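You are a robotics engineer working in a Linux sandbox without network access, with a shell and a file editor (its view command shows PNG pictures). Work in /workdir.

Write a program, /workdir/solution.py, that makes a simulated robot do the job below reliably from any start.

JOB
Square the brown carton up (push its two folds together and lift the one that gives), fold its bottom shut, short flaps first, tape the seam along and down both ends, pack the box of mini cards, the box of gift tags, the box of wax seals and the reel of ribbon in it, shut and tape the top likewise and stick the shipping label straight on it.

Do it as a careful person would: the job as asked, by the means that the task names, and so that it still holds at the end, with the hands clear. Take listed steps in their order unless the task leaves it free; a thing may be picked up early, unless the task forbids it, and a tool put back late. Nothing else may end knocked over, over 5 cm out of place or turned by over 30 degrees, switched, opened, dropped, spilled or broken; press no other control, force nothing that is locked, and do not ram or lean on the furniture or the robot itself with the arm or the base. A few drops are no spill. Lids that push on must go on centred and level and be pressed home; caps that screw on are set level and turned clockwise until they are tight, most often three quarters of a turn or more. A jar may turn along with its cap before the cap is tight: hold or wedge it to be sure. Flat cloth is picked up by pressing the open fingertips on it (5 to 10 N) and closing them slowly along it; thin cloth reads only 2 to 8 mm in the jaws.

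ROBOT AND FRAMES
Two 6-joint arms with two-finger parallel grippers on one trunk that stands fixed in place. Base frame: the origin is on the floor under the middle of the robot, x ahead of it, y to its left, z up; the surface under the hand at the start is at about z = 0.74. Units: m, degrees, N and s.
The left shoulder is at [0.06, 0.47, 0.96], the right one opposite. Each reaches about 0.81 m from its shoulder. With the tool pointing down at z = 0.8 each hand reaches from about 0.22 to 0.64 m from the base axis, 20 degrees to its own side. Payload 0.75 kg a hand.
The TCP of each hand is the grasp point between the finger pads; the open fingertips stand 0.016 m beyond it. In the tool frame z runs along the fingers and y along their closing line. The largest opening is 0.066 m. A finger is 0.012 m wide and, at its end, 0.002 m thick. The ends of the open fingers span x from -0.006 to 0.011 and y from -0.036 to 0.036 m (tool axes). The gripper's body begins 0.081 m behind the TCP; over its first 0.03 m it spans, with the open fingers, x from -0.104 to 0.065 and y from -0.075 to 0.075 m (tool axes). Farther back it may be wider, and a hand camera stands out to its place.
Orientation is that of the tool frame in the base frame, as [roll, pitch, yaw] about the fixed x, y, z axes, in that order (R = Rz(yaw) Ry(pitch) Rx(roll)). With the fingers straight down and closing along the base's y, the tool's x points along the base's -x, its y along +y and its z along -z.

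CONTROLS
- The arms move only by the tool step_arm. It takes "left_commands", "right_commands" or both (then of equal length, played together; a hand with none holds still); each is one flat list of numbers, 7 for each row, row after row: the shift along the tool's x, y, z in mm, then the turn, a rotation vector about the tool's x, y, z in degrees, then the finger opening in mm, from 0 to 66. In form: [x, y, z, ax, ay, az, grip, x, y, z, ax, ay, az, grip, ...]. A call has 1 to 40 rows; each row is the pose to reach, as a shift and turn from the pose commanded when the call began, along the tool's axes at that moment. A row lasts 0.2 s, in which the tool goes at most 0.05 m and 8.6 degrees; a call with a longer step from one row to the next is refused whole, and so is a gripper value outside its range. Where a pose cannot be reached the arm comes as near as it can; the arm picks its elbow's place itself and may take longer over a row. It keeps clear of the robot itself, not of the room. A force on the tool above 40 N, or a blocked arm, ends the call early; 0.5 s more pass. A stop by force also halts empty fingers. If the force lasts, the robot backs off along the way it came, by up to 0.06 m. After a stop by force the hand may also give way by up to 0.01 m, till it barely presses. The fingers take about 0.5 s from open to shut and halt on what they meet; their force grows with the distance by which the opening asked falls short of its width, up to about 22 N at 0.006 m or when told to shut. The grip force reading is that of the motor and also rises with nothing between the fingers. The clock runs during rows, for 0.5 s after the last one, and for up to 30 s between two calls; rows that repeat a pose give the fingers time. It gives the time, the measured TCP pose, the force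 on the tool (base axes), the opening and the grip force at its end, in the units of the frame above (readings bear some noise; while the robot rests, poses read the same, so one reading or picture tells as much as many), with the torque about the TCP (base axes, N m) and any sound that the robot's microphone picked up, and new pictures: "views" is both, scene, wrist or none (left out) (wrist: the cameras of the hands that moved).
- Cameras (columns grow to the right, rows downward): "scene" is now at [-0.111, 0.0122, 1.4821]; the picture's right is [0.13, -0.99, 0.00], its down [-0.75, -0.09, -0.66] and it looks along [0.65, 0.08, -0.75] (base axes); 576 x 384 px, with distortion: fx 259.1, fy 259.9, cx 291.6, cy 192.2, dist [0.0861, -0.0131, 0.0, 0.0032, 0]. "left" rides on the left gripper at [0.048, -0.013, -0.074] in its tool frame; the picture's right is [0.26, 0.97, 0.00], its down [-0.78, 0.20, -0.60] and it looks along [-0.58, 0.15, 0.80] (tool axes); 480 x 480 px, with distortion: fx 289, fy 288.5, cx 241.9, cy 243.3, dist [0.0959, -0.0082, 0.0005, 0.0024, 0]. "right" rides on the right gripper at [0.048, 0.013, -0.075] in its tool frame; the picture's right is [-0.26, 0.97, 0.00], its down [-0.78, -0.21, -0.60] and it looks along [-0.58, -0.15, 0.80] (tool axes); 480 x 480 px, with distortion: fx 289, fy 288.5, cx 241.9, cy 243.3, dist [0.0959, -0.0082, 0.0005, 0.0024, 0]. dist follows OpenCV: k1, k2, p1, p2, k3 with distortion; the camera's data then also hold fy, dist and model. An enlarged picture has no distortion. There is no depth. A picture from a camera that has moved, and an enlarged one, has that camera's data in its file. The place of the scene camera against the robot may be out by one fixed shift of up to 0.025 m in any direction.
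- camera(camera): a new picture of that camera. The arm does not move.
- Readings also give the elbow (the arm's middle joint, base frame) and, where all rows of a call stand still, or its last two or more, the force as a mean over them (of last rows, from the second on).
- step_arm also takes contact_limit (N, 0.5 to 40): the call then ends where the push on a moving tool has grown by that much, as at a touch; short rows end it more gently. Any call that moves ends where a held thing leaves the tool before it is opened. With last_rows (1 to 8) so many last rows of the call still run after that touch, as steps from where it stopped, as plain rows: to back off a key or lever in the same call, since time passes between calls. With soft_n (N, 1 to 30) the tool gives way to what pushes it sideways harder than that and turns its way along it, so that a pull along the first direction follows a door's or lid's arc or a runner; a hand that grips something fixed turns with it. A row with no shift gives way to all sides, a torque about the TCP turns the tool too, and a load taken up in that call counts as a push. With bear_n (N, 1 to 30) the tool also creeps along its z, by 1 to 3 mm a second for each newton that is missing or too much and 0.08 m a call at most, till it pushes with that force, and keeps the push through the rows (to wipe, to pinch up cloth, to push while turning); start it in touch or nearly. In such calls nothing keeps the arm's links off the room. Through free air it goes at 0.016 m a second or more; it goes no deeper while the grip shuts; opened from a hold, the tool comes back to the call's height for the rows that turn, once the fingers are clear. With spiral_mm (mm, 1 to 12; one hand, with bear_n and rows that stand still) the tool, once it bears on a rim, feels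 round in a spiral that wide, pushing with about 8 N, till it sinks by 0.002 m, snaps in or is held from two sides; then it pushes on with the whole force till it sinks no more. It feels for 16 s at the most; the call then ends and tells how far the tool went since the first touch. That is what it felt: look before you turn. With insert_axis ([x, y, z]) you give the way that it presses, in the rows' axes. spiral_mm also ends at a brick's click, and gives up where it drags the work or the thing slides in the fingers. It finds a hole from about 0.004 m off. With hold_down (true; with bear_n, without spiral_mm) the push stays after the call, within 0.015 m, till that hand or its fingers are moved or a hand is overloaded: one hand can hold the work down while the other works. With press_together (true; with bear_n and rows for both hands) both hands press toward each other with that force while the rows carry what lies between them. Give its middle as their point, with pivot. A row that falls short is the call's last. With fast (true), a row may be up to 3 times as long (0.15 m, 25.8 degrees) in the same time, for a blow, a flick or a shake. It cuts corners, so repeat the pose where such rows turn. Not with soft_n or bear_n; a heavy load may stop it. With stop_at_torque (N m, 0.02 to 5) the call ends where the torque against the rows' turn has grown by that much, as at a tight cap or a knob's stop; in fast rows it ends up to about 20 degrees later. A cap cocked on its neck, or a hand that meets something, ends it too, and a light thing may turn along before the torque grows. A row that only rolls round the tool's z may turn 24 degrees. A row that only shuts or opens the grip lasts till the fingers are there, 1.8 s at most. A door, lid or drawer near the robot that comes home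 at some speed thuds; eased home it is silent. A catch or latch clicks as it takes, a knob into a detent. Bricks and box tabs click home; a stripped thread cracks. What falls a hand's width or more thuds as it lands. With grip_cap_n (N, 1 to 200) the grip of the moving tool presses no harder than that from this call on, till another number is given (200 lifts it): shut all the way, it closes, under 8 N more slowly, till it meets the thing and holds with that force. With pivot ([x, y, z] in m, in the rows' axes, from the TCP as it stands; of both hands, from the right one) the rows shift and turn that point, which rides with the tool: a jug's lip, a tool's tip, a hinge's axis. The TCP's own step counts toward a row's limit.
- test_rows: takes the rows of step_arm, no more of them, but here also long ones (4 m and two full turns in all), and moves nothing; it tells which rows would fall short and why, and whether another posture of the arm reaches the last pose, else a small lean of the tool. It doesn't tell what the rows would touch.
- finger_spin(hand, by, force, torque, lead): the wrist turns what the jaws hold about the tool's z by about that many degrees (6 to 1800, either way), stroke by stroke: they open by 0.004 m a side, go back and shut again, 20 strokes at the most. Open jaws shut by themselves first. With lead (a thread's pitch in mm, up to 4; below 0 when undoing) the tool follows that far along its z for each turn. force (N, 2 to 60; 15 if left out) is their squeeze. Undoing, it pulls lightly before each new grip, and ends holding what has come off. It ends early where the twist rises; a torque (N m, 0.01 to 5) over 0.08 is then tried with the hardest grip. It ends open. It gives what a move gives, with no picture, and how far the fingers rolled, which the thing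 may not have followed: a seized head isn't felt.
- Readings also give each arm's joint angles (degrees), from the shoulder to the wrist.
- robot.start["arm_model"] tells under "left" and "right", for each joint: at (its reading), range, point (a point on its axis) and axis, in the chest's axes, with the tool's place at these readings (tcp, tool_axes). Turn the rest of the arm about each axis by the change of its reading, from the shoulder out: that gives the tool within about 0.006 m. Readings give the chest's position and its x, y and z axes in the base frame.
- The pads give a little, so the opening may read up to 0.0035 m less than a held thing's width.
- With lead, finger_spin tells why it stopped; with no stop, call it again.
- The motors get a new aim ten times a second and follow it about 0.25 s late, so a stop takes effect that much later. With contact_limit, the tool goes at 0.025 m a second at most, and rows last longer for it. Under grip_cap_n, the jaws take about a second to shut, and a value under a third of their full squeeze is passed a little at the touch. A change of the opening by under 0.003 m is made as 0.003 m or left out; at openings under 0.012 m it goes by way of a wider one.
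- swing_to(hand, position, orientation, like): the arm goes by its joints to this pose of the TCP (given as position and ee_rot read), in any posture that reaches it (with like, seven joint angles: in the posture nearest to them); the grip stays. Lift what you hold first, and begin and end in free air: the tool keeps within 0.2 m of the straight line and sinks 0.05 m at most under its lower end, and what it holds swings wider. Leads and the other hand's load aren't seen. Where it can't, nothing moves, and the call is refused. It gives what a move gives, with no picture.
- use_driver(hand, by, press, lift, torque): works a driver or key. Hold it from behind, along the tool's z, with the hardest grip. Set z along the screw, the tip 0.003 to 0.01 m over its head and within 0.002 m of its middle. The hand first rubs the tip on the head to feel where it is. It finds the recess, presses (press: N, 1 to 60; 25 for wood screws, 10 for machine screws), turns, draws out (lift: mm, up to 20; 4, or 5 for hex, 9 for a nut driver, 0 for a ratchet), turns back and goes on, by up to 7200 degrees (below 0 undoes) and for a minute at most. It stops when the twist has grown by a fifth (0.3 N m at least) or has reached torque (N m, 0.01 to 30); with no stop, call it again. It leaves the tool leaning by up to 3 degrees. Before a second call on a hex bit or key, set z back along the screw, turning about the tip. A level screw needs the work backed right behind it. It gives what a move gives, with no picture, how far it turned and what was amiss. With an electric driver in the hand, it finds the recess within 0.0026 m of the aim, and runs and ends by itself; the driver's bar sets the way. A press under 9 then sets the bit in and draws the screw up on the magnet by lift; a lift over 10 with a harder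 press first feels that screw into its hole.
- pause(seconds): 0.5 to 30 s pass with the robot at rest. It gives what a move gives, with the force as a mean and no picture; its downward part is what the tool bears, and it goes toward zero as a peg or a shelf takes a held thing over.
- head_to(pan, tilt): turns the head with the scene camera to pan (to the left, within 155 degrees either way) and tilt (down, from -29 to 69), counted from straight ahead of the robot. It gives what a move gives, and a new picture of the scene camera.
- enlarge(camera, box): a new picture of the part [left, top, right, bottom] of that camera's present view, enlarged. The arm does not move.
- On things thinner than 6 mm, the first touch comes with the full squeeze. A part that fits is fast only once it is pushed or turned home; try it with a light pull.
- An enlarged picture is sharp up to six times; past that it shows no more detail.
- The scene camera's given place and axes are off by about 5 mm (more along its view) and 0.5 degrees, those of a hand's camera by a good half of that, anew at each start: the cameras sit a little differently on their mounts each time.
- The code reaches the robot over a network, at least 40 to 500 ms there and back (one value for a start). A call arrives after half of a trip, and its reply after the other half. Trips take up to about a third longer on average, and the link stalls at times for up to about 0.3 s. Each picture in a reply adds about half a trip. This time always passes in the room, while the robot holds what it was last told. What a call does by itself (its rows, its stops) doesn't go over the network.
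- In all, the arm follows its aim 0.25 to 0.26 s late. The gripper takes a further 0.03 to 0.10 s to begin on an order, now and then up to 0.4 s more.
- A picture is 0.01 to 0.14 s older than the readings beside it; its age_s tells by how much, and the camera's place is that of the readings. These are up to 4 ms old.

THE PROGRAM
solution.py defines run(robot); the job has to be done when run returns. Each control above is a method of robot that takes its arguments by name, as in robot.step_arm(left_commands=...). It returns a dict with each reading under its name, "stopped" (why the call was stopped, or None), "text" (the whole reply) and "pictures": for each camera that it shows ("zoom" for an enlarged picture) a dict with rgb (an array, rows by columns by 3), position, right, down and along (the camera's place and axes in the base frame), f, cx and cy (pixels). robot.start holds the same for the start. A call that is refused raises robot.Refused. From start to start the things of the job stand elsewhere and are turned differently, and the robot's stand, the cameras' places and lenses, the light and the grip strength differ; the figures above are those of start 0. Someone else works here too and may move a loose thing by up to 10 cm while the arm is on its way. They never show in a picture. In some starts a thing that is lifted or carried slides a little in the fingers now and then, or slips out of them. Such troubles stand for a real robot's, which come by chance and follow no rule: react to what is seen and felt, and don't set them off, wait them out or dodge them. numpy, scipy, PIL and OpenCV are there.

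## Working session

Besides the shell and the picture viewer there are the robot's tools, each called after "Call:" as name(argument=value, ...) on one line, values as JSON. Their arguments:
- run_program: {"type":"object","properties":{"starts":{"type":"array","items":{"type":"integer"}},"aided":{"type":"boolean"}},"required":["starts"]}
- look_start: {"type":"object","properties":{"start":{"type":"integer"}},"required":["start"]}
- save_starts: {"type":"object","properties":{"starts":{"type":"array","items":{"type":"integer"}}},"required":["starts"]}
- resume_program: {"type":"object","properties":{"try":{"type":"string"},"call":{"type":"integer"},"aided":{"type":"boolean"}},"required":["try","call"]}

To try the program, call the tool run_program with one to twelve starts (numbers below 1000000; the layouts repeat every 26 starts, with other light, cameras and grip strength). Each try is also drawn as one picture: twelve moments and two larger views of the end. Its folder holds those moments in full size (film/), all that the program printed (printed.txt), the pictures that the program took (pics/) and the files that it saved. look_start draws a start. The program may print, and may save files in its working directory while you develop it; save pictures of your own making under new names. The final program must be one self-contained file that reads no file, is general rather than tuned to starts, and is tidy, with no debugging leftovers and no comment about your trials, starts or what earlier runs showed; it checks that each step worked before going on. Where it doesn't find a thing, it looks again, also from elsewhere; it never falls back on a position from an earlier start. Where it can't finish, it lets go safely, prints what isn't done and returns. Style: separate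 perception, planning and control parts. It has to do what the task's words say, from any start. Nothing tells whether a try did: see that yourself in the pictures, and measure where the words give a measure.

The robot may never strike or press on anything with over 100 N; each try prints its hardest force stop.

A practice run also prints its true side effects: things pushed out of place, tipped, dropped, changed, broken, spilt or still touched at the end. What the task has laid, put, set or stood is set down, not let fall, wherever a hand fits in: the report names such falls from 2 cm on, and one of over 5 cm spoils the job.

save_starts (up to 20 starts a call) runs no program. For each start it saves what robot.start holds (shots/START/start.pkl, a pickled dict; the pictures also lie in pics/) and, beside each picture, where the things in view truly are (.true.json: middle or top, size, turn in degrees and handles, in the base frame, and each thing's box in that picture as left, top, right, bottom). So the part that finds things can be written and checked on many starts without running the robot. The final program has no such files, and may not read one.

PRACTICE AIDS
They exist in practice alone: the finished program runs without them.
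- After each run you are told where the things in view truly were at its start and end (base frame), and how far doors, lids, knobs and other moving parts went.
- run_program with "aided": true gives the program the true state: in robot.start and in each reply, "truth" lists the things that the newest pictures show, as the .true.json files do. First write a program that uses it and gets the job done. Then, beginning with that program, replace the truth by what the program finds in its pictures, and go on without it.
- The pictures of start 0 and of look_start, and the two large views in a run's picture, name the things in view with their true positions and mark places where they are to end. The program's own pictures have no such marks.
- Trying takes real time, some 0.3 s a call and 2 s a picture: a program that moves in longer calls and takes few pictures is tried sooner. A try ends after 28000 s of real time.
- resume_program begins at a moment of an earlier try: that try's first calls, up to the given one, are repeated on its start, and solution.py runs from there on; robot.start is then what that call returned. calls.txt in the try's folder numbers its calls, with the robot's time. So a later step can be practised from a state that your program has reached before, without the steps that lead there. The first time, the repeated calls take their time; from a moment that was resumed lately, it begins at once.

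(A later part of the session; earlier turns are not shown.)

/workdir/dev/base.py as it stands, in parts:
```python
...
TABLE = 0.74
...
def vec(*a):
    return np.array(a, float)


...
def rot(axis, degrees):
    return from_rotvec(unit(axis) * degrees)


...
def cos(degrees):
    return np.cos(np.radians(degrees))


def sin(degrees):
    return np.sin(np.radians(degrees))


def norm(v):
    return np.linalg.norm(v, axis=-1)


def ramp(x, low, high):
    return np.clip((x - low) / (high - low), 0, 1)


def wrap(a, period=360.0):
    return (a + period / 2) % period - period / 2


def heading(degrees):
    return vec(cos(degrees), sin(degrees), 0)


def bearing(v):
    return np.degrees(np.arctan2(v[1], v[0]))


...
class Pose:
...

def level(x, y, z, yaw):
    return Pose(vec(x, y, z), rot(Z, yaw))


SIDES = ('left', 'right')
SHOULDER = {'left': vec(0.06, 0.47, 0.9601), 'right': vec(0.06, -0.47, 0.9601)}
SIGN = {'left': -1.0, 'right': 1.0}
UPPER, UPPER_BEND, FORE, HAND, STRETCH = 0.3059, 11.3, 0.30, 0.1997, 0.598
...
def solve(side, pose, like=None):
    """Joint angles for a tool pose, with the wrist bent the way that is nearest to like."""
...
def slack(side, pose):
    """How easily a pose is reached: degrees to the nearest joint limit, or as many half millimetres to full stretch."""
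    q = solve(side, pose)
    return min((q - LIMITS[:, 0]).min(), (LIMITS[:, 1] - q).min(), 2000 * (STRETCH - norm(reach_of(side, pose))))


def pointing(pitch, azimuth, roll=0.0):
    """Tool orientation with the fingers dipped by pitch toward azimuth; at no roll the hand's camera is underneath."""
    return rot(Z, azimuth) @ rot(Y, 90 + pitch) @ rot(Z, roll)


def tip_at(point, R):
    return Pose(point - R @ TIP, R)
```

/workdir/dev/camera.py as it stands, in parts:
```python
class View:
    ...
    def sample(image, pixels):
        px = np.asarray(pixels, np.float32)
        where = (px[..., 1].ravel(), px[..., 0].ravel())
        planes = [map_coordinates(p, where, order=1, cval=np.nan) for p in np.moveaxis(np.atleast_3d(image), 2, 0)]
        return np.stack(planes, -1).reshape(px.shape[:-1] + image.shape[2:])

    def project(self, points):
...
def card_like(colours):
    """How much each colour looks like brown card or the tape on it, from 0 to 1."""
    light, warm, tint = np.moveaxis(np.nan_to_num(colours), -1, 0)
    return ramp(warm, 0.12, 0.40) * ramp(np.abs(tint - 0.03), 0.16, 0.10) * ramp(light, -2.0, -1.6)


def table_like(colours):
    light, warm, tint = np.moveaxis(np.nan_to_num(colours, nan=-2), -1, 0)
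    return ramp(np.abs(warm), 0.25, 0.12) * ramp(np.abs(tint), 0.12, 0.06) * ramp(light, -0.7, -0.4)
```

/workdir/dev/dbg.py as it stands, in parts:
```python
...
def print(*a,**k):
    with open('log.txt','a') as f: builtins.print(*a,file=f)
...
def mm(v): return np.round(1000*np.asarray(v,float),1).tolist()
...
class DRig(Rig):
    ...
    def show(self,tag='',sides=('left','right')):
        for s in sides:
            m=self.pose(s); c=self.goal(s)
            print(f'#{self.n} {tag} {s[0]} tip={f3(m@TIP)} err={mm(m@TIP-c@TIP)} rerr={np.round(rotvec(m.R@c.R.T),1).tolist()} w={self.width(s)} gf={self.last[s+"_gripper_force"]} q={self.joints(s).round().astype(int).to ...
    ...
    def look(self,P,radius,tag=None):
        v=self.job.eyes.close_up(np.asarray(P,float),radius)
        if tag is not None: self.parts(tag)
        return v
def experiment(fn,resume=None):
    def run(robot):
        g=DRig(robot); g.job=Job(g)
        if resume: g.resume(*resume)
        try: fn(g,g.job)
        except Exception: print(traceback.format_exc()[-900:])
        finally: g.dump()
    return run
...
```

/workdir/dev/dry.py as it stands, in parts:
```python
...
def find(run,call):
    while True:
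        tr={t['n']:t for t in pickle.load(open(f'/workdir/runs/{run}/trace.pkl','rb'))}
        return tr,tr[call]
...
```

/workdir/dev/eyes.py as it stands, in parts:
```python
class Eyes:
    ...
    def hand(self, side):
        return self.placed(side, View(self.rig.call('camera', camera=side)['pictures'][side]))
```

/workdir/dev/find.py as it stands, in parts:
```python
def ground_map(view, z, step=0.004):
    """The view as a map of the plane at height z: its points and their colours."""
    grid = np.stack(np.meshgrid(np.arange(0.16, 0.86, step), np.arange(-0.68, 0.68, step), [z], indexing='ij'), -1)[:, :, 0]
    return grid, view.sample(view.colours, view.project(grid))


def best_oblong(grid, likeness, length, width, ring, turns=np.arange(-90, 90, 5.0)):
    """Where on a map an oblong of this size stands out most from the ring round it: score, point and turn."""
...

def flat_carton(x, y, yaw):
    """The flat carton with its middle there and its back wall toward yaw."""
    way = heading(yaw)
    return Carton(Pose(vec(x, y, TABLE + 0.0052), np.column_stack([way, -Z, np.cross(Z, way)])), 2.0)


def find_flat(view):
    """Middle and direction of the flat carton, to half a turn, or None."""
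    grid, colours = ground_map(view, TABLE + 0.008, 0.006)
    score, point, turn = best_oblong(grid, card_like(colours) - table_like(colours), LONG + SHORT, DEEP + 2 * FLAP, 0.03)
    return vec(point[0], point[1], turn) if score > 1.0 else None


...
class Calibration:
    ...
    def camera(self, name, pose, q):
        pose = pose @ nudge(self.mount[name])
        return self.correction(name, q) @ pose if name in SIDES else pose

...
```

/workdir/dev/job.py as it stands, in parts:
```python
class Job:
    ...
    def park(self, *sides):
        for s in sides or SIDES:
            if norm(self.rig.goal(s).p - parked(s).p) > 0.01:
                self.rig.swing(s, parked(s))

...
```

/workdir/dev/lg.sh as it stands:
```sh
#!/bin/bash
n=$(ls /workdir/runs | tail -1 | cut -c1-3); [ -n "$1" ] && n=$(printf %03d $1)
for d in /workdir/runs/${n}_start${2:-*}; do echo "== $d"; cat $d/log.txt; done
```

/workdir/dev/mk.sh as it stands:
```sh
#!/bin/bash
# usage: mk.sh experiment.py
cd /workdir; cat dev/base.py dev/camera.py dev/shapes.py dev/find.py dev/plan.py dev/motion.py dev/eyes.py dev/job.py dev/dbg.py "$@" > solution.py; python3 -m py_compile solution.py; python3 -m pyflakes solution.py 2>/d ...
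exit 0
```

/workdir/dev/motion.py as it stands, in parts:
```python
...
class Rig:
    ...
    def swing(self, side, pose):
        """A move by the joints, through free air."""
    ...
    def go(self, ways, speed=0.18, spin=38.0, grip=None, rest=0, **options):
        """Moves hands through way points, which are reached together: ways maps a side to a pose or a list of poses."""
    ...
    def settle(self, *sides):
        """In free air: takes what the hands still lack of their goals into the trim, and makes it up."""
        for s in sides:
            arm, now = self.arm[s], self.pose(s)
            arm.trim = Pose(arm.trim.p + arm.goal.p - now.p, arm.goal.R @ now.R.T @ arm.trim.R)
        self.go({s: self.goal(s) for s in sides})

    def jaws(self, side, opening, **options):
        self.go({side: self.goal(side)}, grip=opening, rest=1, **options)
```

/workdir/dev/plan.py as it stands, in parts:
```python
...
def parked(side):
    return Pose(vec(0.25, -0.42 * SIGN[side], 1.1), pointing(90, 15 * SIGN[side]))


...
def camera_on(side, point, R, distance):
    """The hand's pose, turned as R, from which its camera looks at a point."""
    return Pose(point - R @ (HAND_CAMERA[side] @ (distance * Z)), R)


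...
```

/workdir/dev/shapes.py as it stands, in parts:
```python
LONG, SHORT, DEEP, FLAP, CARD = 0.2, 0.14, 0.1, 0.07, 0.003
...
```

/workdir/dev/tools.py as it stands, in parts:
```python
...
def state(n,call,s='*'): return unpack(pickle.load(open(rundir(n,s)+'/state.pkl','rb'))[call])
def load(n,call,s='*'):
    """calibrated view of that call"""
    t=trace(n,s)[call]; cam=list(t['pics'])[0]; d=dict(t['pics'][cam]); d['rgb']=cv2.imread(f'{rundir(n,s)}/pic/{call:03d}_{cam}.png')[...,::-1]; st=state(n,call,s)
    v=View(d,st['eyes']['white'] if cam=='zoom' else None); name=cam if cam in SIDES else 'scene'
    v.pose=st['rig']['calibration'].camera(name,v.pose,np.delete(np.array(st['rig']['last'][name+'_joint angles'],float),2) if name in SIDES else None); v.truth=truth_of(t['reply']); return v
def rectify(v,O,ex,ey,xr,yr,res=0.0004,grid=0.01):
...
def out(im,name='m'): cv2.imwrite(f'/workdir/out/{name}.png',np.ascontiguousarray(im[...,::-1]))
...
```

View /workdir/out/m.png

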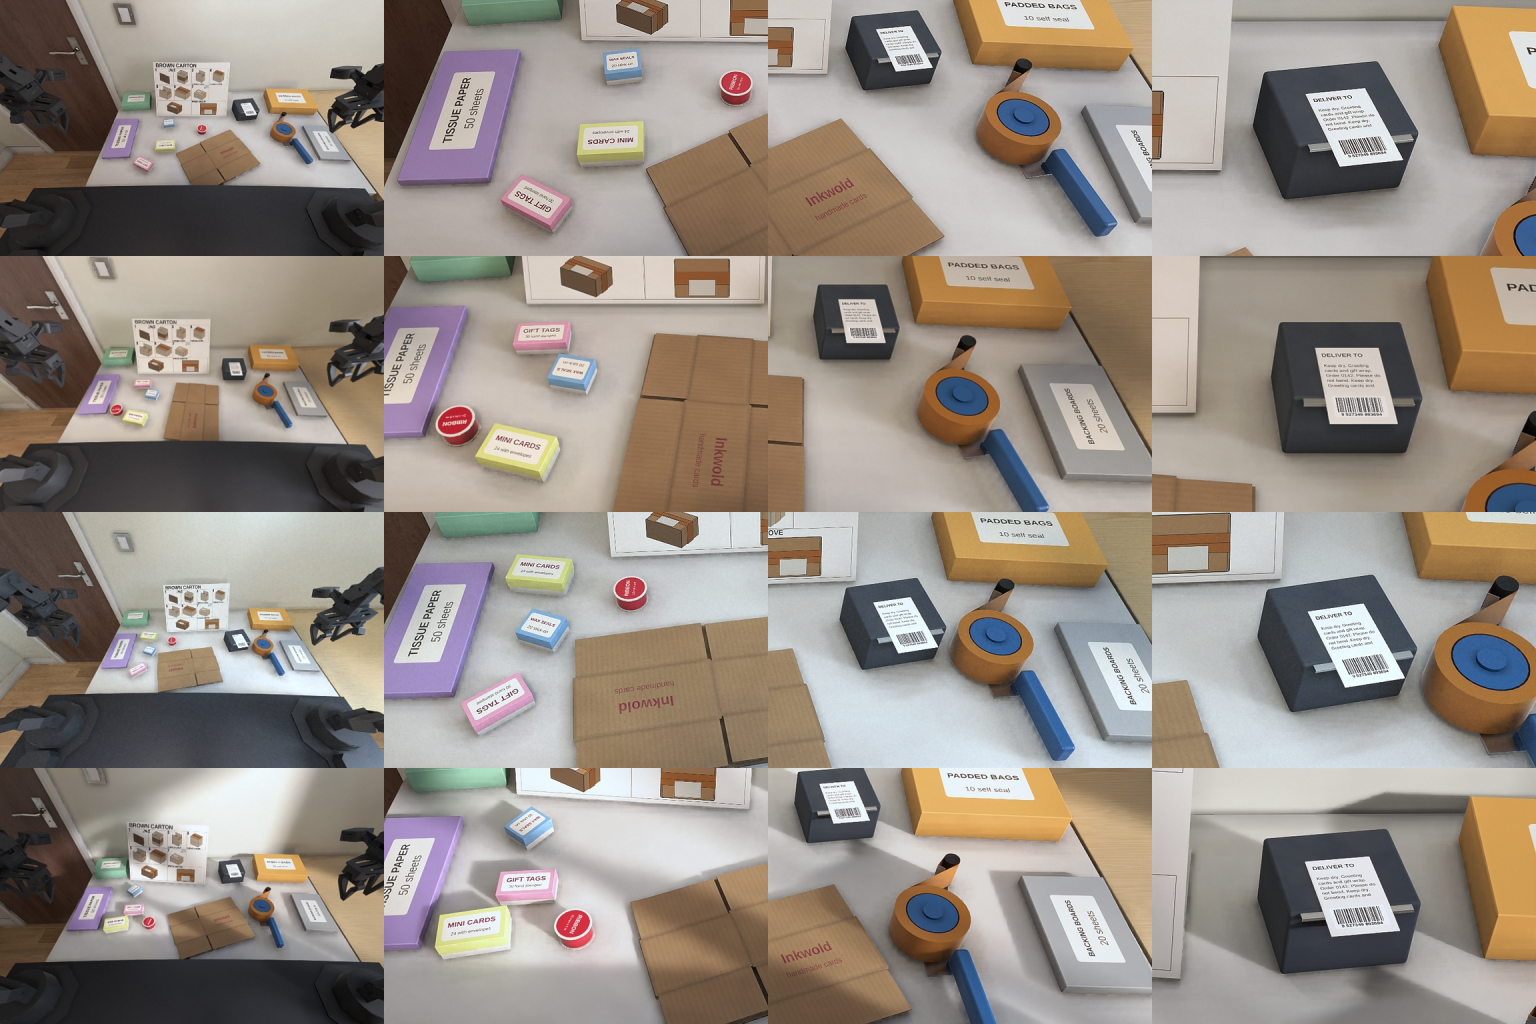

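```bash
cd /workdir
cat > exp/a2.py <<'E'
def main(g,J):
    L=g.truth['shipping label']; az=L['yaw']+90; d=heading(az); c=np.array(L['centre'])
    R=pointing(22,az,90); T=lambda s,h: tip_at(c+s*d+h*Z,R)
    print(solve('right',T(-0.03,0)),slack('right',T(-0.03,0)),slack('right',T(-0.1,0)))
    g.swing('right',T(-0.12,0.12)); g.go({'right':T(-0.08,0.012)},grip=24); g.settle('right'); J.eyes.hand('right')
    g.go({'right':T(-0.03,-0.003)},speed=0.05); g.show('at',['right']); J.eyes.hand('right')
    g.jaws('right',0); g.show('shut',['right']); J.eyes.hand('right'); g.look(c,0.1)
    def lab(): print(g.fresh.get('shipping label'))
    g.go({'right':T(-0.07,0.01)},speed=0.04); J.eyes.hand('right'); lab()
    g.go({'right':T(-0.13,0.04)},speed=0.04); J.eyes.hand('right'); lab(); g.look(c-0.1*d,0.12)
    g.go({'right':T(-0.2,0.12)},speed=0.1); J.eyes.hand('right'); lab(); g.look(c-0.17*d+0.1*Z,0.1); g.show('held',['right'])
    P=tip_at(c-0.15*d+0.1*Z,pointing(30,-90))
    g.swing('left',camera_on('left',c-0.17*d+0.1*Z,pointing(40,-75),0.25)); J.eyes.hand('left')
run=experiment(main,('045_start0',63))
E
dev/mk.sh exp/a2.py
```

```text
(no output)
```

Call:
resume_program(try="045_start0", call=63, aided=true)

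```text
start 0: the program ran to its end; ended at 125 s after 19 calls; force stops 0; side effects: order label is still touched; picture: runs/046_start0/film.png
truly, at the start (base frame, m): brown carton middle [0.319, -0.035, 0.741], turned -62.0 degrees; box of mini cards middle [0.415, 0.158, 0.757], turned 94.0 degrees; brown carton inside top [0.279, -0.056, 0.813], turned -62.0 degrees; box of gift tags middle [0.316, 0.251, 0.754], turned 62.0 degrees; box of wax seals middle [0.575, 0.158, 0.755], turned -81.0 degrees; reel of ribbon middle [0.528, -0.03, 0.754], turned -16.0 degrees; shipping label middle [0.63, -0.294, 0.815], turned -82.0 degrees; brown carton back wall middle [0.383, -0.159, 0.75], turned to 178.0 degrees (shut 90.0, open 0.0); brown carton back bottom flap middle [0.308, -0.199, 0.75], turned to 0.0 degrees (shut 90.0, open 0.0); brown carton left wall middle [0.305, -0.008, 0.747], turned to 2.0 degrees (shut 90.0, open 0.0); brown carton front bottom flap middle [0.243, -0.075, 0.741], turned to 0.0 degrees (shut 90.0, open 0.0); brown carton back top flap middle [0.459, -0.12, 0.75], turned to 0.0 degrees (shut 90.0, open 0.0); brown carton left bottom flap middle [0.232, -0.047, 0.747], turned to 0.0 degrees (shut 90.0, open 0.0); brown carton front top flap middle [0.394, 0.004, 0.741], turned to 0.0 degrees (shut 90.0, open 0.0); brown carton left top flap middle [0.377, 0.03, 0.747], turned to 0.0 degrees (shut 90.0, open 0.0)
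truly, at the end (base frame, m): box of mini cards middle [0.415, 0.158, 0.757], turned 94.0 degrees; brown carton inside top [0.279, -0.056, 0.813], turned -62.0 degrees; box of gift tags middle [0.316, 0.251, 0.754], turned 62.0 degrees; reel of ribbon middle [0.528, -0.03, 0.754], turned -16.0 degrees; shipping label middle [0.458, -0.32, 0.922], turned -82.0 degrees; brown carton back wall middle [0.383, -0.159, 0.75], turned to 178.0 degrees (shut 90.0, open 0.0); brown carton back top flap middle [0.459, -0.12, 0.75], turned to 0.0 degrees (shut 90.0, open 0.0); brown carton back bottom flap middle [0.308, -0.199, 0.75], turned to 0.0 degrees (shut 90.0, open 0.0); blue tape gun middle [0.465, -0.467, 0.769], turned 10.0 degrees; brown carton front top flap middle [0.394, 0.004, 0.741], turned to 0.0 degrees (shut 90.0, open 0.0); brown carton left wall middle [0.305, -0.008, 0.747], turned to 2.0 degrees (shut 90.0, open 0.0); brown carton front bottom flap middle [0.243, -0.075, 0.741], turned to 0.0 degrees (shut 90.0, open 0.0); brown carton left top flap middle [0.377, 0.03, 0.747], turned to 0.0 degrees (shut 90.0, open 0.0); brown carton left bottom flap middle [0.232, -0.047, 0.747], turned to 0.0 degrees (shut 90.0, open 0.0); label feeder middle [0.663, -0.289, 0.777], turned -82.0 degrees; pack of backing boards middle [0.45, -0.645, 0.749], turned -2.0 degrees
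truly, parts that move: brown carton back wall turns from 90 (shut) to 0 (open) degrees: 178 at the start, 178 to 178 on the way, 178 at the end; brown carton back bottom flap turns from 90 (shut) to 0 (open) degrees: 0 at the start, 0 to 0 on the way, 0 at the end; brown carton left wall turns from 90 (shut) to 0 (open) degrees: 2 at the start, 2 to 2 on the way, 2 at the end; brown carton front bottom flap turns from 90 (shut) to 0 (open) degrees: 0 at the start, 0 to 0 on the way, 0 at the end; brown carton back top flap turns from 90 (shut) to 0 (open) degrees: 0 at the start, 0 to 0 on the way, 0 at the end; brown carton left bottom flap turns from 90 (shut) to 0 (open) degrees: 0 at the start, 0 to 0 on the way, 0 at the end; brown carton front top flap turns from 90 (shut) to 0 (open) degrees: 0 at the start, 0 to 0 on the way, 0 at the end; brown carton left top flap turns from 90 (shut) to 0 (open) degrees: 0 at the start, 0 to 0 on the way, 0 at the end
```

```bash
cd /workdir && dev/lg.sh | cut -c1-400; python3 dev/mm.py 4 0.62 - 64-99
```

```text
== /workdir/runs/046_start0
[  22.4441   37.6239  114.5426 -159.516    41.3672 -100.1499] 15.484031980585996 16.28190384423243
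#68 at r tip=[0.6008, -0.2986, 0.8117] err=[0.5, -0.4, -0.3] rerr=[0.2, -0.3, -0.1] w=0.0243 gf=0.2 q=[21, 38, 115, -156, 43, -104]
#70 shut r tip=[0.6029, -0.2982, 0.8153] err=[2.6, -0.0, 3.3] rerr=[0.2, -1.1, -0.1] w=0.0011 gf=21.6 q=[21, 38, 114, -155, 43, -104]
{'name': 'shipping label', 'centre': [0.592, -0.302, 0.824], 'size': [0.06, 0.1, 0.0], 'yaw': -82.0, 'tilt': 9, 'foot_top_z': [0.815, 0.833]}
{'name': 'shipping label', 'centre': [0.526, -0.31, 0.839], 'size': [0.06, 0.1, 0.0], 'yaw': -82.0, 'tilt': 32, 'foot_top_z': [0.814, 0.864]}
{'name': 'shipping label', 'centre': [0.459, -0.32, 0.923], 'size': [0.06, 0.1, 0.0], 'yaw': -82.0, 'tilt': 31, 'foot_top_z': [0.899, 0.947]}
#80 held r tip=[0.4357, -0.3241, 0.9383] err=[3.7, -2.2, 3.3] rerr=[0.0, -1.0, -0.2] w=0.0003 gf=20.4 q=[32, -4, 149, -136, 40, -118]
wall 44 s, sim 124.5 calls 82
/workdir/runs/046_start0 10 (1428, 714)
```

View /workdir/out/m.png

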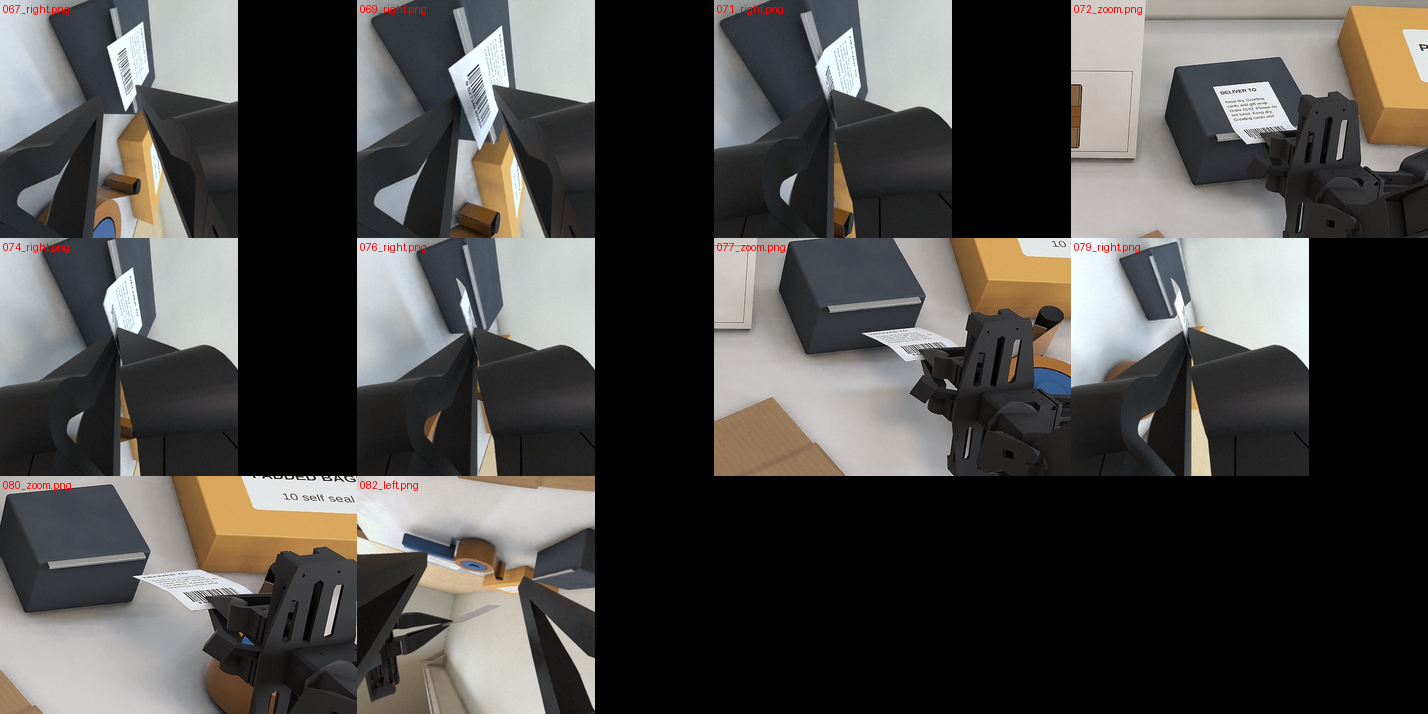

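```bash
cd /workdir
cat > exp/a3.py <<'E'
def main(g,J):
    def where(tag):
        g.look((0.37,0.03,0.75),0.25); c=g.fresh.get('brown carton') or g.fresh['brown carton back wall']; print(tag,c['name'],c['centre'],c.get('yaw'))
    c=g.truth['brown carton']; M=vec(*c['centre'][:2],0.7515)+0.07*heading(c['yaw'])
    T=lambda p,h,roll,az=50: tip_at(p+h*Z,pointing(90,az,roll))
    g.swing('right',T(M,0.1,-45)); g.go({'right':T(M,0.02,-45)},grip=66); g.settle('right')
    g.go({'right':T(M,-0.006,-45)},speed=0.04); g.show('press',['right'])
    g.go({'right':T(M,-0.006,15)},spin=20); g.show('rolled',['right']); where('roll 60')
    M2=M+vec(0.0,-0.04,0)
    g.go({'right':T(M2,-0.006,15)},speed=0.05); g.show('drag',['right']); where('drag -y 4cm')
    g.go({'right':T(M2,-0.014,15)},speed=0.05); g.go({'right':T(M2,-0.014,75)},spin=20); g.show('rolled',['right']); where('hard roll 60')
    g.go({'right':T(M2,0.1,75)}); J.park('right'); where('free')
    c=g.fresh['brown carton']; M=vec(*c['centre'][:2],0.7515)+0.07*heading(c['yaw'])
    U=lambda s,a,h: tip_at(M-SIGN[s]*0.1*heading(90+a)+h*Z,pointing(65,SIGN[s]*60))
    for s in SIDES: g.swing(s,U(s,25,0.1))
    g.go({s:U(s,25,0.02) for s in SIDES},grip=0); g.settle(*SIDES)
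    g.go({s:U(s,25,-0.006) for s in SIDES},speed=0.04); g.show('press')
    g.go({s:[U(s,a,-0.006) for a in (10,-5,-25)] for s in SIDES},speed=0.05); g.show('turned')
    g.go({s:U(s,-25,0.1) for s in SIDES}); where('two hands -50')
run=experiment(main,('045_start6',63))
E
dev/mk.sh exp/a3.py
```

```text
(no output)
```

Call:
resume_program(try="045_start6", call=63, aided=true)

```text
start 6: the program ran to its end; ended at 115 s after 22 calls; force stops 0; side effects: none; picture: runs/047_start6/film.png
truly, at the start (base frame, m): brown carton middle [0.377, -0.032, 0.741], turned 100.0 degrees; box of mini cards middle [0.584, 0.299, 0.757], turned -97.0 degrees; brown carton inside top [0.421, -0.024, 0.813], turned 100.0 degrees; box of gift tags middle [0.339, 0.308, 0.754], turned 127.0 degrees; box of wax seals middle [0.468, 0.273, 0.755], turned -109.0 degrees; reel of ribbon middle [0.545, 0.146, 0.754], turned 1.0 degrees; shipping label middle [0.499, -0.265, 0.815], turned -79.0 degrees; brown carton left top flap middle [0.301, -0.076, 0.747], turned to 0.0 degrees (shut 90.0, open 0.0); brown carton left wall middle [0.382, -0.062, 0.747], turned to 2.0 degrees (shut 90.0, open 0.0); brown carton front top flap middle [0.293, -0.047, 0.741], turned to 0.0 degrees (shut 90.0, open 0.0); brown carton left bottom flap middle [0.463, -0.047, 0.747], turned to 0.0 degrees (shut 90.0, open 0.0); brown carton front bottom flap middle [0.461, -0.017, 0.741], turned to 0.0 degrees (shut 90.0, open 0.0); brown carton back top flap middle [0.268, 0.091, 0.75], turned to 0.0 degrees (shut 90.0, open 0.0); brown carton back wall middle [0.352, 0.106, 0.75], turned to 178.0 degrees (shut 90.0, open 0.0); label feeder middle [0.531, -0.258, 0.777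], turned -79.0 degrees; brown carton back bottom flap middle [0.436, 0.121, 0.75], turned to 0.0 degrees (shut 90.0, open 0.0)
truly, at the end (base frame, m): brown carton middle [0.277, -0.039, 0.741], turned 38.0 degrees; box of mini cards middle [0.584, 0.299, 0.757], turned -97.0 degrees; brown carton inside top [0.304, -0.075, 0.813], turned 38.0 degrees; box of gift tags middle [0.339, 0.308, 0.754], turned 127.0 degrees; box of wax seals middle [0.468, 0.273, 0.755], turned -109.0 degrees; reel of ribbon middle [0.545, 0.146, 0.754], turned 1.0 degrees; shipping label middle [0.499, -0.265, 0.815], turned -79.0 degrees; brown carton back top flap middle [0.336, 0.114, 0.75], turned to 0.3 degrees (shut 90.0, open 0.0); brown carton left bottom flap middle [0.303, -0.123, 0.747], turned to 0.3 degrees (shut 90.0, open 0.0); brown carton left wall middle [0.253, -0.058, 0.747], turned to 2.0 degrees (shut 90.0, open 0.0); brown carton back wall middle [0.388, 0.046, 0.75], turned to 178.0 degrees (shut 90.0, open 0.0); brown carton front bottom flap middle [0.329, -0.107, 0.742], turned to 0.1 degrees (shut 90.0, open 0.0); brown carton left top flap middle [0.203, 0.007, 0.747], turned to 0.0 degrees (shut 90.0, open 0.0); brown carton back bottom flap middle [0.44, -0.022, 0.75], turned to 0.0 degrees (shut 90.0, open 0.0); brown carton front top flap middle [0.225, 0.028, 0.742], turned to 0.1 degrees (shut 90.0, open 0.0); brown carton right bottom flap middle [0.462, -0.001, 0.744], turned to 0.1 degrees (shut 90.0, open 0.0)
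truly, parts that move: brown carton left top flap turns from 90 (shut) to 0 (open) degrees: 0 at the start, 0 to 0 on the way, 0 at the end; brown carton left wall turns from 90 (shut) to 0 (open) degrees: 2 at the start, 2 to 2 on the way, 2 at the end; brown carton front top flap turns from 90 (shut) to 0 (open) degrees: 0 at the start, 0 to 0.1 on the way, 0.1 at the end; brown carton left bottom flap turns from 90 (shut) to 0 (open) degrees: 0 at the start, 0 to 0.3 on the way, 0.3 at the end; brown carton front bottom flap turns from 90 (shut) to 0 (open) degrees: 0 at the start, 0 to 0.1 on the way, 0.1 at the end; brown carton back top flap turns from 90 (shut) to 0 (open) degrees: 0 at the start, 0 to 0.4 on the way, 0.3 at the end; brown carton back wall turns from 90 (shut) to 0 (open) degrees: 178 at the start, 178 to 178 on the way, 178 at the end; brown carton back bottom flap turns from 90 (shut) to 0 (open) degrees: 0 at the start, 0 to 0 on the way, 0 at the end
```

```bash
cd /workdir && dev/lg.sh | cut -c1-400; python3 dev/mm.py 3 0.6 - 64-99
```

```text
== /workdir/runs/047_start6
#67 press r tip=[0.3664, 0.0384, 0.7521] err=[1.5, 1.5, 6.6] rerr=[0.2, -0.1, -0.3] w=0.0654 gf=0.1 q=[60, 68, 33, -1, 78, -37]
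#68 rolled r tip=[0.3703, 0.0418, 0.7526] err=[5.4, 4.9, 7.1] rerr=[1.1, -1.0, 1.0] w=0.0659 gf=0.0 q=[60, 68, 32, -2, 77, 22]
roll 60 brown carton [0.363, -0.03, 0.741] 94.0
#70 drag r tip=[0.3631, 0.0028, 0.7526] err=[-1.8, 5.8, 7.1] rerr=[0.7, -0.2, 0.4] w=0.0658 gf=0.1 q=[58, 56, 55, -1, 66, 21]
drag -y 4cm brown carton [0.355, -0.068, 0.741] 92.0
#73 rolled r tip=[0.3731, 0.0006, 0.7529] err=[8.3, 3.6, 15.4] rerr=[1.2, -1.4, 0.8] w=0.0659 gf=0.1 q=[57, 56, 56, -2, 65, 80]
hard roll 60 brown carton [0.327, -0.065, 0.741] 86.0
free brown carton [0.325, -0.065, 0.741] 86.0
#82 press l tip=[0.287, 0.0925, 0.7549] err=[-0.6, -3.0, 9.4] rerr=[-1.0, -0.1, -0.5] w=0.0 gf=25.6 q=[58, 27, 120, 11, 8, -11]
#82 press r tip=[0.377, -0.0841, 0.7524] err=[4.9, 1.7, 6.9] rerr=[0.8, -0.9, 0.3] w=0.0 gf=25.6 q=[50, 34, 106, 17, 13, -30]
#83 turned l tip=[0.3722, 0.0863, 0.7549] err=[0.1, -9.2, 9.4] rerr=[-1.6, -0.8, -0.3] w=0.0 gf=25.6 q=[48, 33, 108, 24, 15, -32]
#83 turned r tip=[0.2949, -0.0814, 0.7535] err=[7.2, 4.4, 8.0] rerr=[1.2, -1.1, -0.0] w=0.0 gf=26.5 q=[60, 28, 118, 1, 6, -4]
two hands -50 brown carton [0.277, -0.039, 0.741] 38.0
wall 55 s, sim 114.7 calls 85
/workdir/runs/047_start6 5 (1035, 460)
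```

```bash
cd /workdir
python3 - <<'E'
exec(open('/workdir/dev/tools.py').read())
ims=[]
for s in (23,7):
    T=state(45,63,s)['truth']; row=[]
    for n,c in (('box of mini cards',61),('box of gift tags',61),('box of wax seals',61),('reel of ribbon',61),('shipping label',63)):
        v=load(45,c,s); t=T[n]; top=t['foot_top_z'][1]-(0.001 if 'label' in n else 0); yaw=t['yaw']+(90 if 'label' in n else 0)
        if s==23: print(n,t['size'],top)
        row.append(rectify(v,vec(*t['centre'][:2],top),heading(yaw),heading(yaw+90),(-0.06,0.06),(-0.045,0.045),0.0004))
    ims.append(np.hstack(row))
row=[]
for s,z in ((23,0.798),(23,0.785)):
    t=state(45,63,s)['truth']['blue tape gun']; v=load(45,62,s)
    row.append(rectify(v,vec(*t['centre'][:2],z),heading(t['yaw']),heading(t['yaw']+90),(-0.19,0.185),(-0.09,0.09),0.0005))
print(t,state(46,82)['truth']['label feeder'])
r=np.hstack(row); ims.append(cv2.resize(r,(ims[0].shape[1],r.shape[0]))); out(np.vstack(ims))
E
```

```text
box of mini cards [0.095, 0.056, 0.034] 0.774
box of gift tags [0.085, 0.046, 0.028] 0.768
box of wax seals [0.06, 0.05, 0.03] 0.77
reel of ribbon [0.054, 0.054, 0.028] 0.768
shipping label [0.06, 0.1, 0.0] 0.815
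{'name': 'blue tape gun', 'centre': [0.424, -0.366, 0.769], 'size': [0.307, 0.125, 0.058], 'yaw': 10.0, 'tilt': 0, 'foot_top_z': [0.74, 0.798], 'handles': [[0.335, -0.399, 0.769]]} {'name': 'label feeder', 'centre': [0.663, -0.289, 0.777], 'size': [0.12, 0.118, 0.075], 'yaw': -82.0, 'tilt': 0, 'foot_top_z': [0.74, 0.815]}
```

View /workdir/out/m.png

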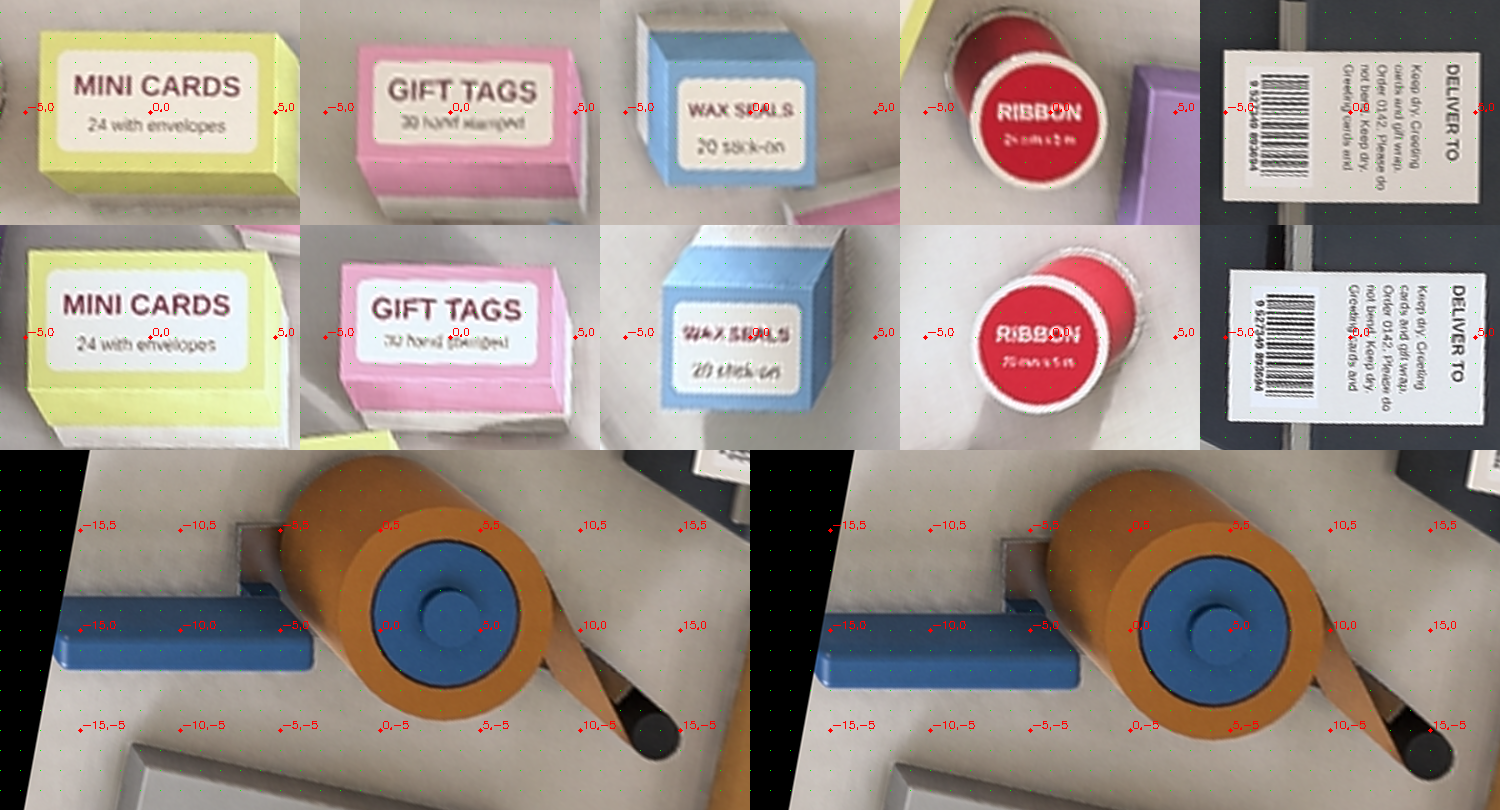

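```bash
cd /workdir && python3 - <<'E'
s=open('dev/find.py').read()
a=s.index('def ground_map'); b=s.index('def flat_carton')
s='''GOODS = {  # size, inset of the top's coloured border, hue, least colour strength
    'box of mini cards': (vec(0.095, 0.056, 0.034), 0.0078, 27, 0.16),
    'box of gift tags': (vec(0.085, 0.046, 0.028), 0.0065, -54, 0.12),
    'box of wax seals': (vec(0.060, 0.050, 0.030), 0.0060, 178, 0.16),
    'reel of ribbon': (vec(0.054, 0.054, 0.028), 0.0035, -36, 0.55)}
REEL = 'reel of ribbon'
ROLL, HANDLE, ROLLER = vec(0.036, 0.0075, 0), vec(-0.089, -0.019, 0), vec(0.1415, -0.0505, 0)
GUN_HEIGHT, FEEDER_TOP = TABLE + 0.029, TABLE + 0.075


def ground_map(view, z, step, middle=(0.52, 0.0), half=(0.34, 0.66)):
    """The view as a map of the plane at height z: its points and their colours."""
    xs, ys = (m + np.arange(-h, h, step) for m, h in zip(middle, half))
    grid = np.stack(np.meshgrid(xs, ys, [z], indexing='ij'), -1)[:, :, 0]
    return grid, view.sample(view.colours, view.project(grid))


def oblong(length, width):
    return lambda x, y: np.maximum(np.abs(x) - length / 2, np.abs(y) - width / 2)


def disc(radius):
    return lambda x, y: np.hypot(x, y) - radius


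def best_match(grid, likeness, shape, ring, turns):
    """Where on a map a shape stands out most from the ring round it: the score and the pose."""
    step = grid[1, 0, 0] - grid[0, 0, 0]
    n = int(np.hypot(1 - shape(1.0, 0.0) + ring, 1 - shape(0.0, 1.0) + ring) / step) + 1
    x, y = np.mgrid[-n:n + 1, -n:n + 1] * step
    found = []
    for turn in turns:
        out = shape(x * cos(turn) + y * sin(turn), y * cos(turn) - x * sin(turn))
        inside = ramp(out, step / 2, -step / 2)
        around = (1 - inside) * ramp(out, ring + step / 2, ring - step / 2)
        inside = inside * (out > -1.5 * ring)
        score = cv2.filter2D(likeness.astype(np.float32), -1, inside / inside.sum() - around / around.sum(),
                             borderType=cv2.BORDER_CONSTANT)
        at = np.unravel_index(score.argmax(), score.shape)
        found.append((score[at], level(*grid[at], turn)))
    return max(found, key=lambda f: f[0])


def find_shape(view, z, likeness, shape, ring, turns, near=None):
    """A coarse search of the table, or of the place near, and a fine one."""
    area = {} if near is None else dict(middle=near[:2], half=(0.17, 0.17))
    grid, colours = ground_map(view, z, 0.002, **area)
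    _, pose = best_match(grid, likeness(colours), shape, ring, turns)
    grid, colours = ground_map(view, z, 0.0007, pose.p[:2], (0.075, 0.075))
    return best_match(grid, likeness(colours), shape, ring, yaw_of(pose) + np.arange(-4, 4.1, 1.0) if len(turns) > 1 else turns)


def find_good(view, name, floor=TABLE, near=None):
    """The score and the pose of the middle of a good's top."""
    size, border, hue, strength = GOODS[name]
    if name == REEL:
        return find_shape(view, floor + size[2], lambda c: hue_like(c, hue, strength), disc(size[0] / 2 - border), border, [0], near)
    return find_shape(view, floor + size[2], lambda c: -hue_like(c, hue, strength), oblong(*(size[:2] - 2 * border)), border,
                      np.arange(-90, 90, 6.0), near)


def find_label(view, near=None):
    """The score and the pose of the label on its feeder, with x pointing from its free end to the other."""
    return find_shape(view, FEEDER_TOP, lambda c: ramp(np.nan_to_num(c[..., 0], nan=-0.5), -1.1, -0.5), oblong(0.1, 0.06), 0.005,
                      np.arange(-60, 61, 5.0), near)


def find_gun(view, near=None):
    """The score and the pose of the lying tape gun, from the blue core of its roll and its blue handle."""
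    def blue(colours):
        return hue_like(colours, 178, 0.4)

    score, core = find_shape(view, GUN_HEIGHT + 0.025, lambda c: (blue(c) - hue_like(c, 3, 0.45)) / 2, disc(0.0375), 0.012, [0], near)
    grid, colours = ground_map(view, GUN_HEIGHT, 0.001, core.p[:2], (0.24, 0.24))
    span = norm(grid[..., :2] - core.p[:2])
    count, labels, stats, centres = cv2.connectedComponentsWithStats(np.uint8((blue(colours) > 0.5) & (span > 0.085) & (span < 0.17)))
    if count < 2:
        return 0.0, core
    handle = grid[labels == 1 + stats[1:, cv2.CC_STAT_AREA].argmax()]
    out = np.median(span[labels == 1 + stats[1:, cv2.CC_STAT_AREA].argmax()])
    yaw = bearing(core.p - handle.mean(0)) - np.degrees(np.arcsin((ROLL - HANDLE)[1] / out))
    return score * min(1.0, len(handle) / 1500), level(*core.p[:2], GUN_HEIGHT, yaw) @ Pose(-ROLL)


'''+s[b:]
s=s.replace("score, point, turn = best_oblong(grid, card_like(colours) - table_like(colours), LONG + SHORT, DEEP + 2 * FLAP, 0.03)\n    return vec(point[0], point[1], turn) if","score, pose = best_match(grid, card_like(colours) - table_like(colours), oblong(LONG + SHORT, DEEP + 2 * FLAP), 0.03,\n                             np.arange(-90, 90, 5.0))\n    return vec(*pose.p[:2], yaw_of(pose)) if")
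open('dev/find.py','w').write(s)
s=open('dev/camera.py').read().rstrip()+'''


def hue_like(colours, hue, strength):
    """How much each colour is of this hue (degrees; red-brown 0, green 90, blue 180) and at least about this strong."""
    light, warm, tint = np.moveaxis(np.nan_to_num(colours), -1, 0)
    off = np.abs(wrap(np.degrees(np.arctan2(1.155 * tint, warm)) - hue))
    return ramp(np.hypot(warm, 1.155 * tint), 0.5 * strength, 1.5 * strength) * ramp(off, 24, 14) * ramp(light, -2.2, -1.8)


'''
open('dev/camera.py','w').write(s)
s=open('dev/base.py').read().replace('''def level(x, y, z, yaw):
    return Pose(vec(x, y, z), rot(Z, yaw))
''','''def level(x, y, z, yaw):
    return Pose(vec(x, y, z), rot(Z, yaw))


def yaw_of(pose):
    return bearing(pose.R[:, 0])
''')
open('dev/base.py','w').write(s)
E
cat > /tmp/f1.py <<'E'
exec(open('/workdir/dev/tools.py').read())
for s in (0,6,7,23):
    T=state(45,63,s)['truth']; V=[load(45,c,s) for c in (60,61,62)]; t0=time.time()
    for n in list(GOODS)+['shipping label','blue tape gun']:
        f={'shipping label':find_label,'blue tape gun':find_gun}.get(n,lambda v:find_good(v,n))
        R=[f(v) for v in V]; sc,P=max(R,key=lambda r:r[0]); t=T[n]
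        print(s,n[:12],[round(float(r[0]),2) for r in R],mm(P.p[:2]-t['centre'][:2]),round(wrap(yaw_of(P)-t['yaw'],90),1),end=' | ')
    print(round(time.time()-t0,1), find_flat(load(45,59,s)))
E
python3 /tmp/f1.py
```

```text
0 box of mini  [0.93, 0.94, 0.48] [3.6, -1.4] -1.0 | 0 box of gift  [0.18, 0.9, 0.01] [3.3, 0.3] 0.0 | 0 box of wax s [0.83, 0.83, 0.33] [4.3, -2.8] 0.0 | 0 reel of ribb [0.88, 0.88, 0.06] [4.6, -3.4] 16.0 | 0 shipping lab [0.5, 0.5, 0.52] [4.6, -6.1] -1.0 | 0 blue tape gu [0.0, 0.0, 0.94] [4.4, -6.1] 1.3 | 22.2 [  0.354  -0.102 -60.   ]
6 box of mini  [0.9, 0.9, 0.42] [1.2, -2.4] 0.0 | 6 box of gift  [0.51, 0.89, 0.01] [-0.4, -0.1] 0.0 | 6 box of wax s [0.85, 0.84, 0.37] [-0.1, -1.8] 0.0 | 6 reel of ribb [0.88, 0.89, 0.0] [0.9, -3.4] -1.0 | 6 shipping lab [0.5, 0.5, 0.54] [-2.4, -7.1] -2.0 | 6 blue tape gu [0.0, 0.0, 0.94] [-2.3, -6.8] 0.1 | 22.2 [  0.36    0.036 -80.   ]
7 box of mini  [0.21, 0.94, 0.5] [6.6, 2.6] 0.0 | 7 box of gift  [0.15, 0.61, 0.02] [6.9, 2.9] -1.0 | 7 box of wax s [0.29, 0.82, 0.32] [5.9, 0.2] -1.0 | 7 reel of ribb [0.91, 0.9, 0.06] [5.6, 1.6] 16.0 | 7 shipping lab [0.5, 0.5, 0.5] [-470.3, -471.6] -7.0 | 7 blue tape gu [0.35, 0.0, 0.94] [2.3, 0.0] 0.7 | 22.1 [  0.384  -0.06  -70.   ]
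23 box of mini  [0.5, 0.94, 0.36] [3.9, -3.8] -1.0 | 23 box of gift  [0.9, 0.9, 0.01] [4.3, -5.1] -1.0 | 23 box of wax s [0.83, 0.83, 0.32] [3.2, -4.4] 0.0 | 23 reel of ribb [0.05, 0.91, 0.0] [4.9, -3.8] -8.0 | 23 shipping lab [0.5, 0.5, 0.66] [1.2, -5.4] 0.0 | 23 blue tape gu [0.0, 0.0, 0.93] [-0.1, -2.0] 0.5 | 22.2 [ 0.384  0.006 -5.   ]
```

```bash
cd /workdir && cat > /tmp/f2.py <<'E'
exec(open('/workdir/dev/tools.py').read())
for s in (0,6,7,23):
    T=state(45,63,s)['truth']; t=T['shipping label']
    for c in (59,62,63):
        v=load(45,c,s); P=level(*t['centre'],t['yaw']+90)
        print(s,c,v.sample(v.light,v.project(P@np.array([[0.02,y,0] for y in (0.045,0.04,0.024,-0.045)]+[[-0.062,0,0],[0.06,0,0]]))).round(2),v.sample(v.light,v.project(vec(0.42,-0.26,0.74))).round(2))
E
python3 /tmp/f2.py
```

```text
0 59 [-0.92 -0.92 -0.15 -0.93 -1.36 -0.55] -0.47
0 62 [-0.96 -0.92 -0.49 -0.94 -1.28 -0.97] -0.45
0 63 [-0.94 -0.93 -0.81 -0.92 -1.3  -0.95] nan
6 59 [-0.88 -0.89 -0.18 -0.9  -1.27 -0.96] 0.02
6 62 [-0.98 -0.95 -0.31 -1.04 -1.26 -1.06] -0.07
6 63 [-0.96 -0.96 -0.35 -1.03 -1.3  -1.07] -0.08
7 59 [-0.89 -0.89  0.09 -0.93 -0.97 -0.48] -0.78
7 62 [-0.9  -0.89  0.23 -0.92 -0.99 -0.89] -0.69
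7 63 [-1.05 -1.05  0.15 -1.08 -1.18 -1.07] nan
23 59 [-1.09 -1.09 -0.15 -1.13 -1.43 -0.83] -0.06
23 62 [-1.11 -1.11 -0.15 -1.16 -1.33 -1.19] -0.06
23 63 [-1.1  -1.12 -0.16 -1.15 -1.34 -1.19] nan
```

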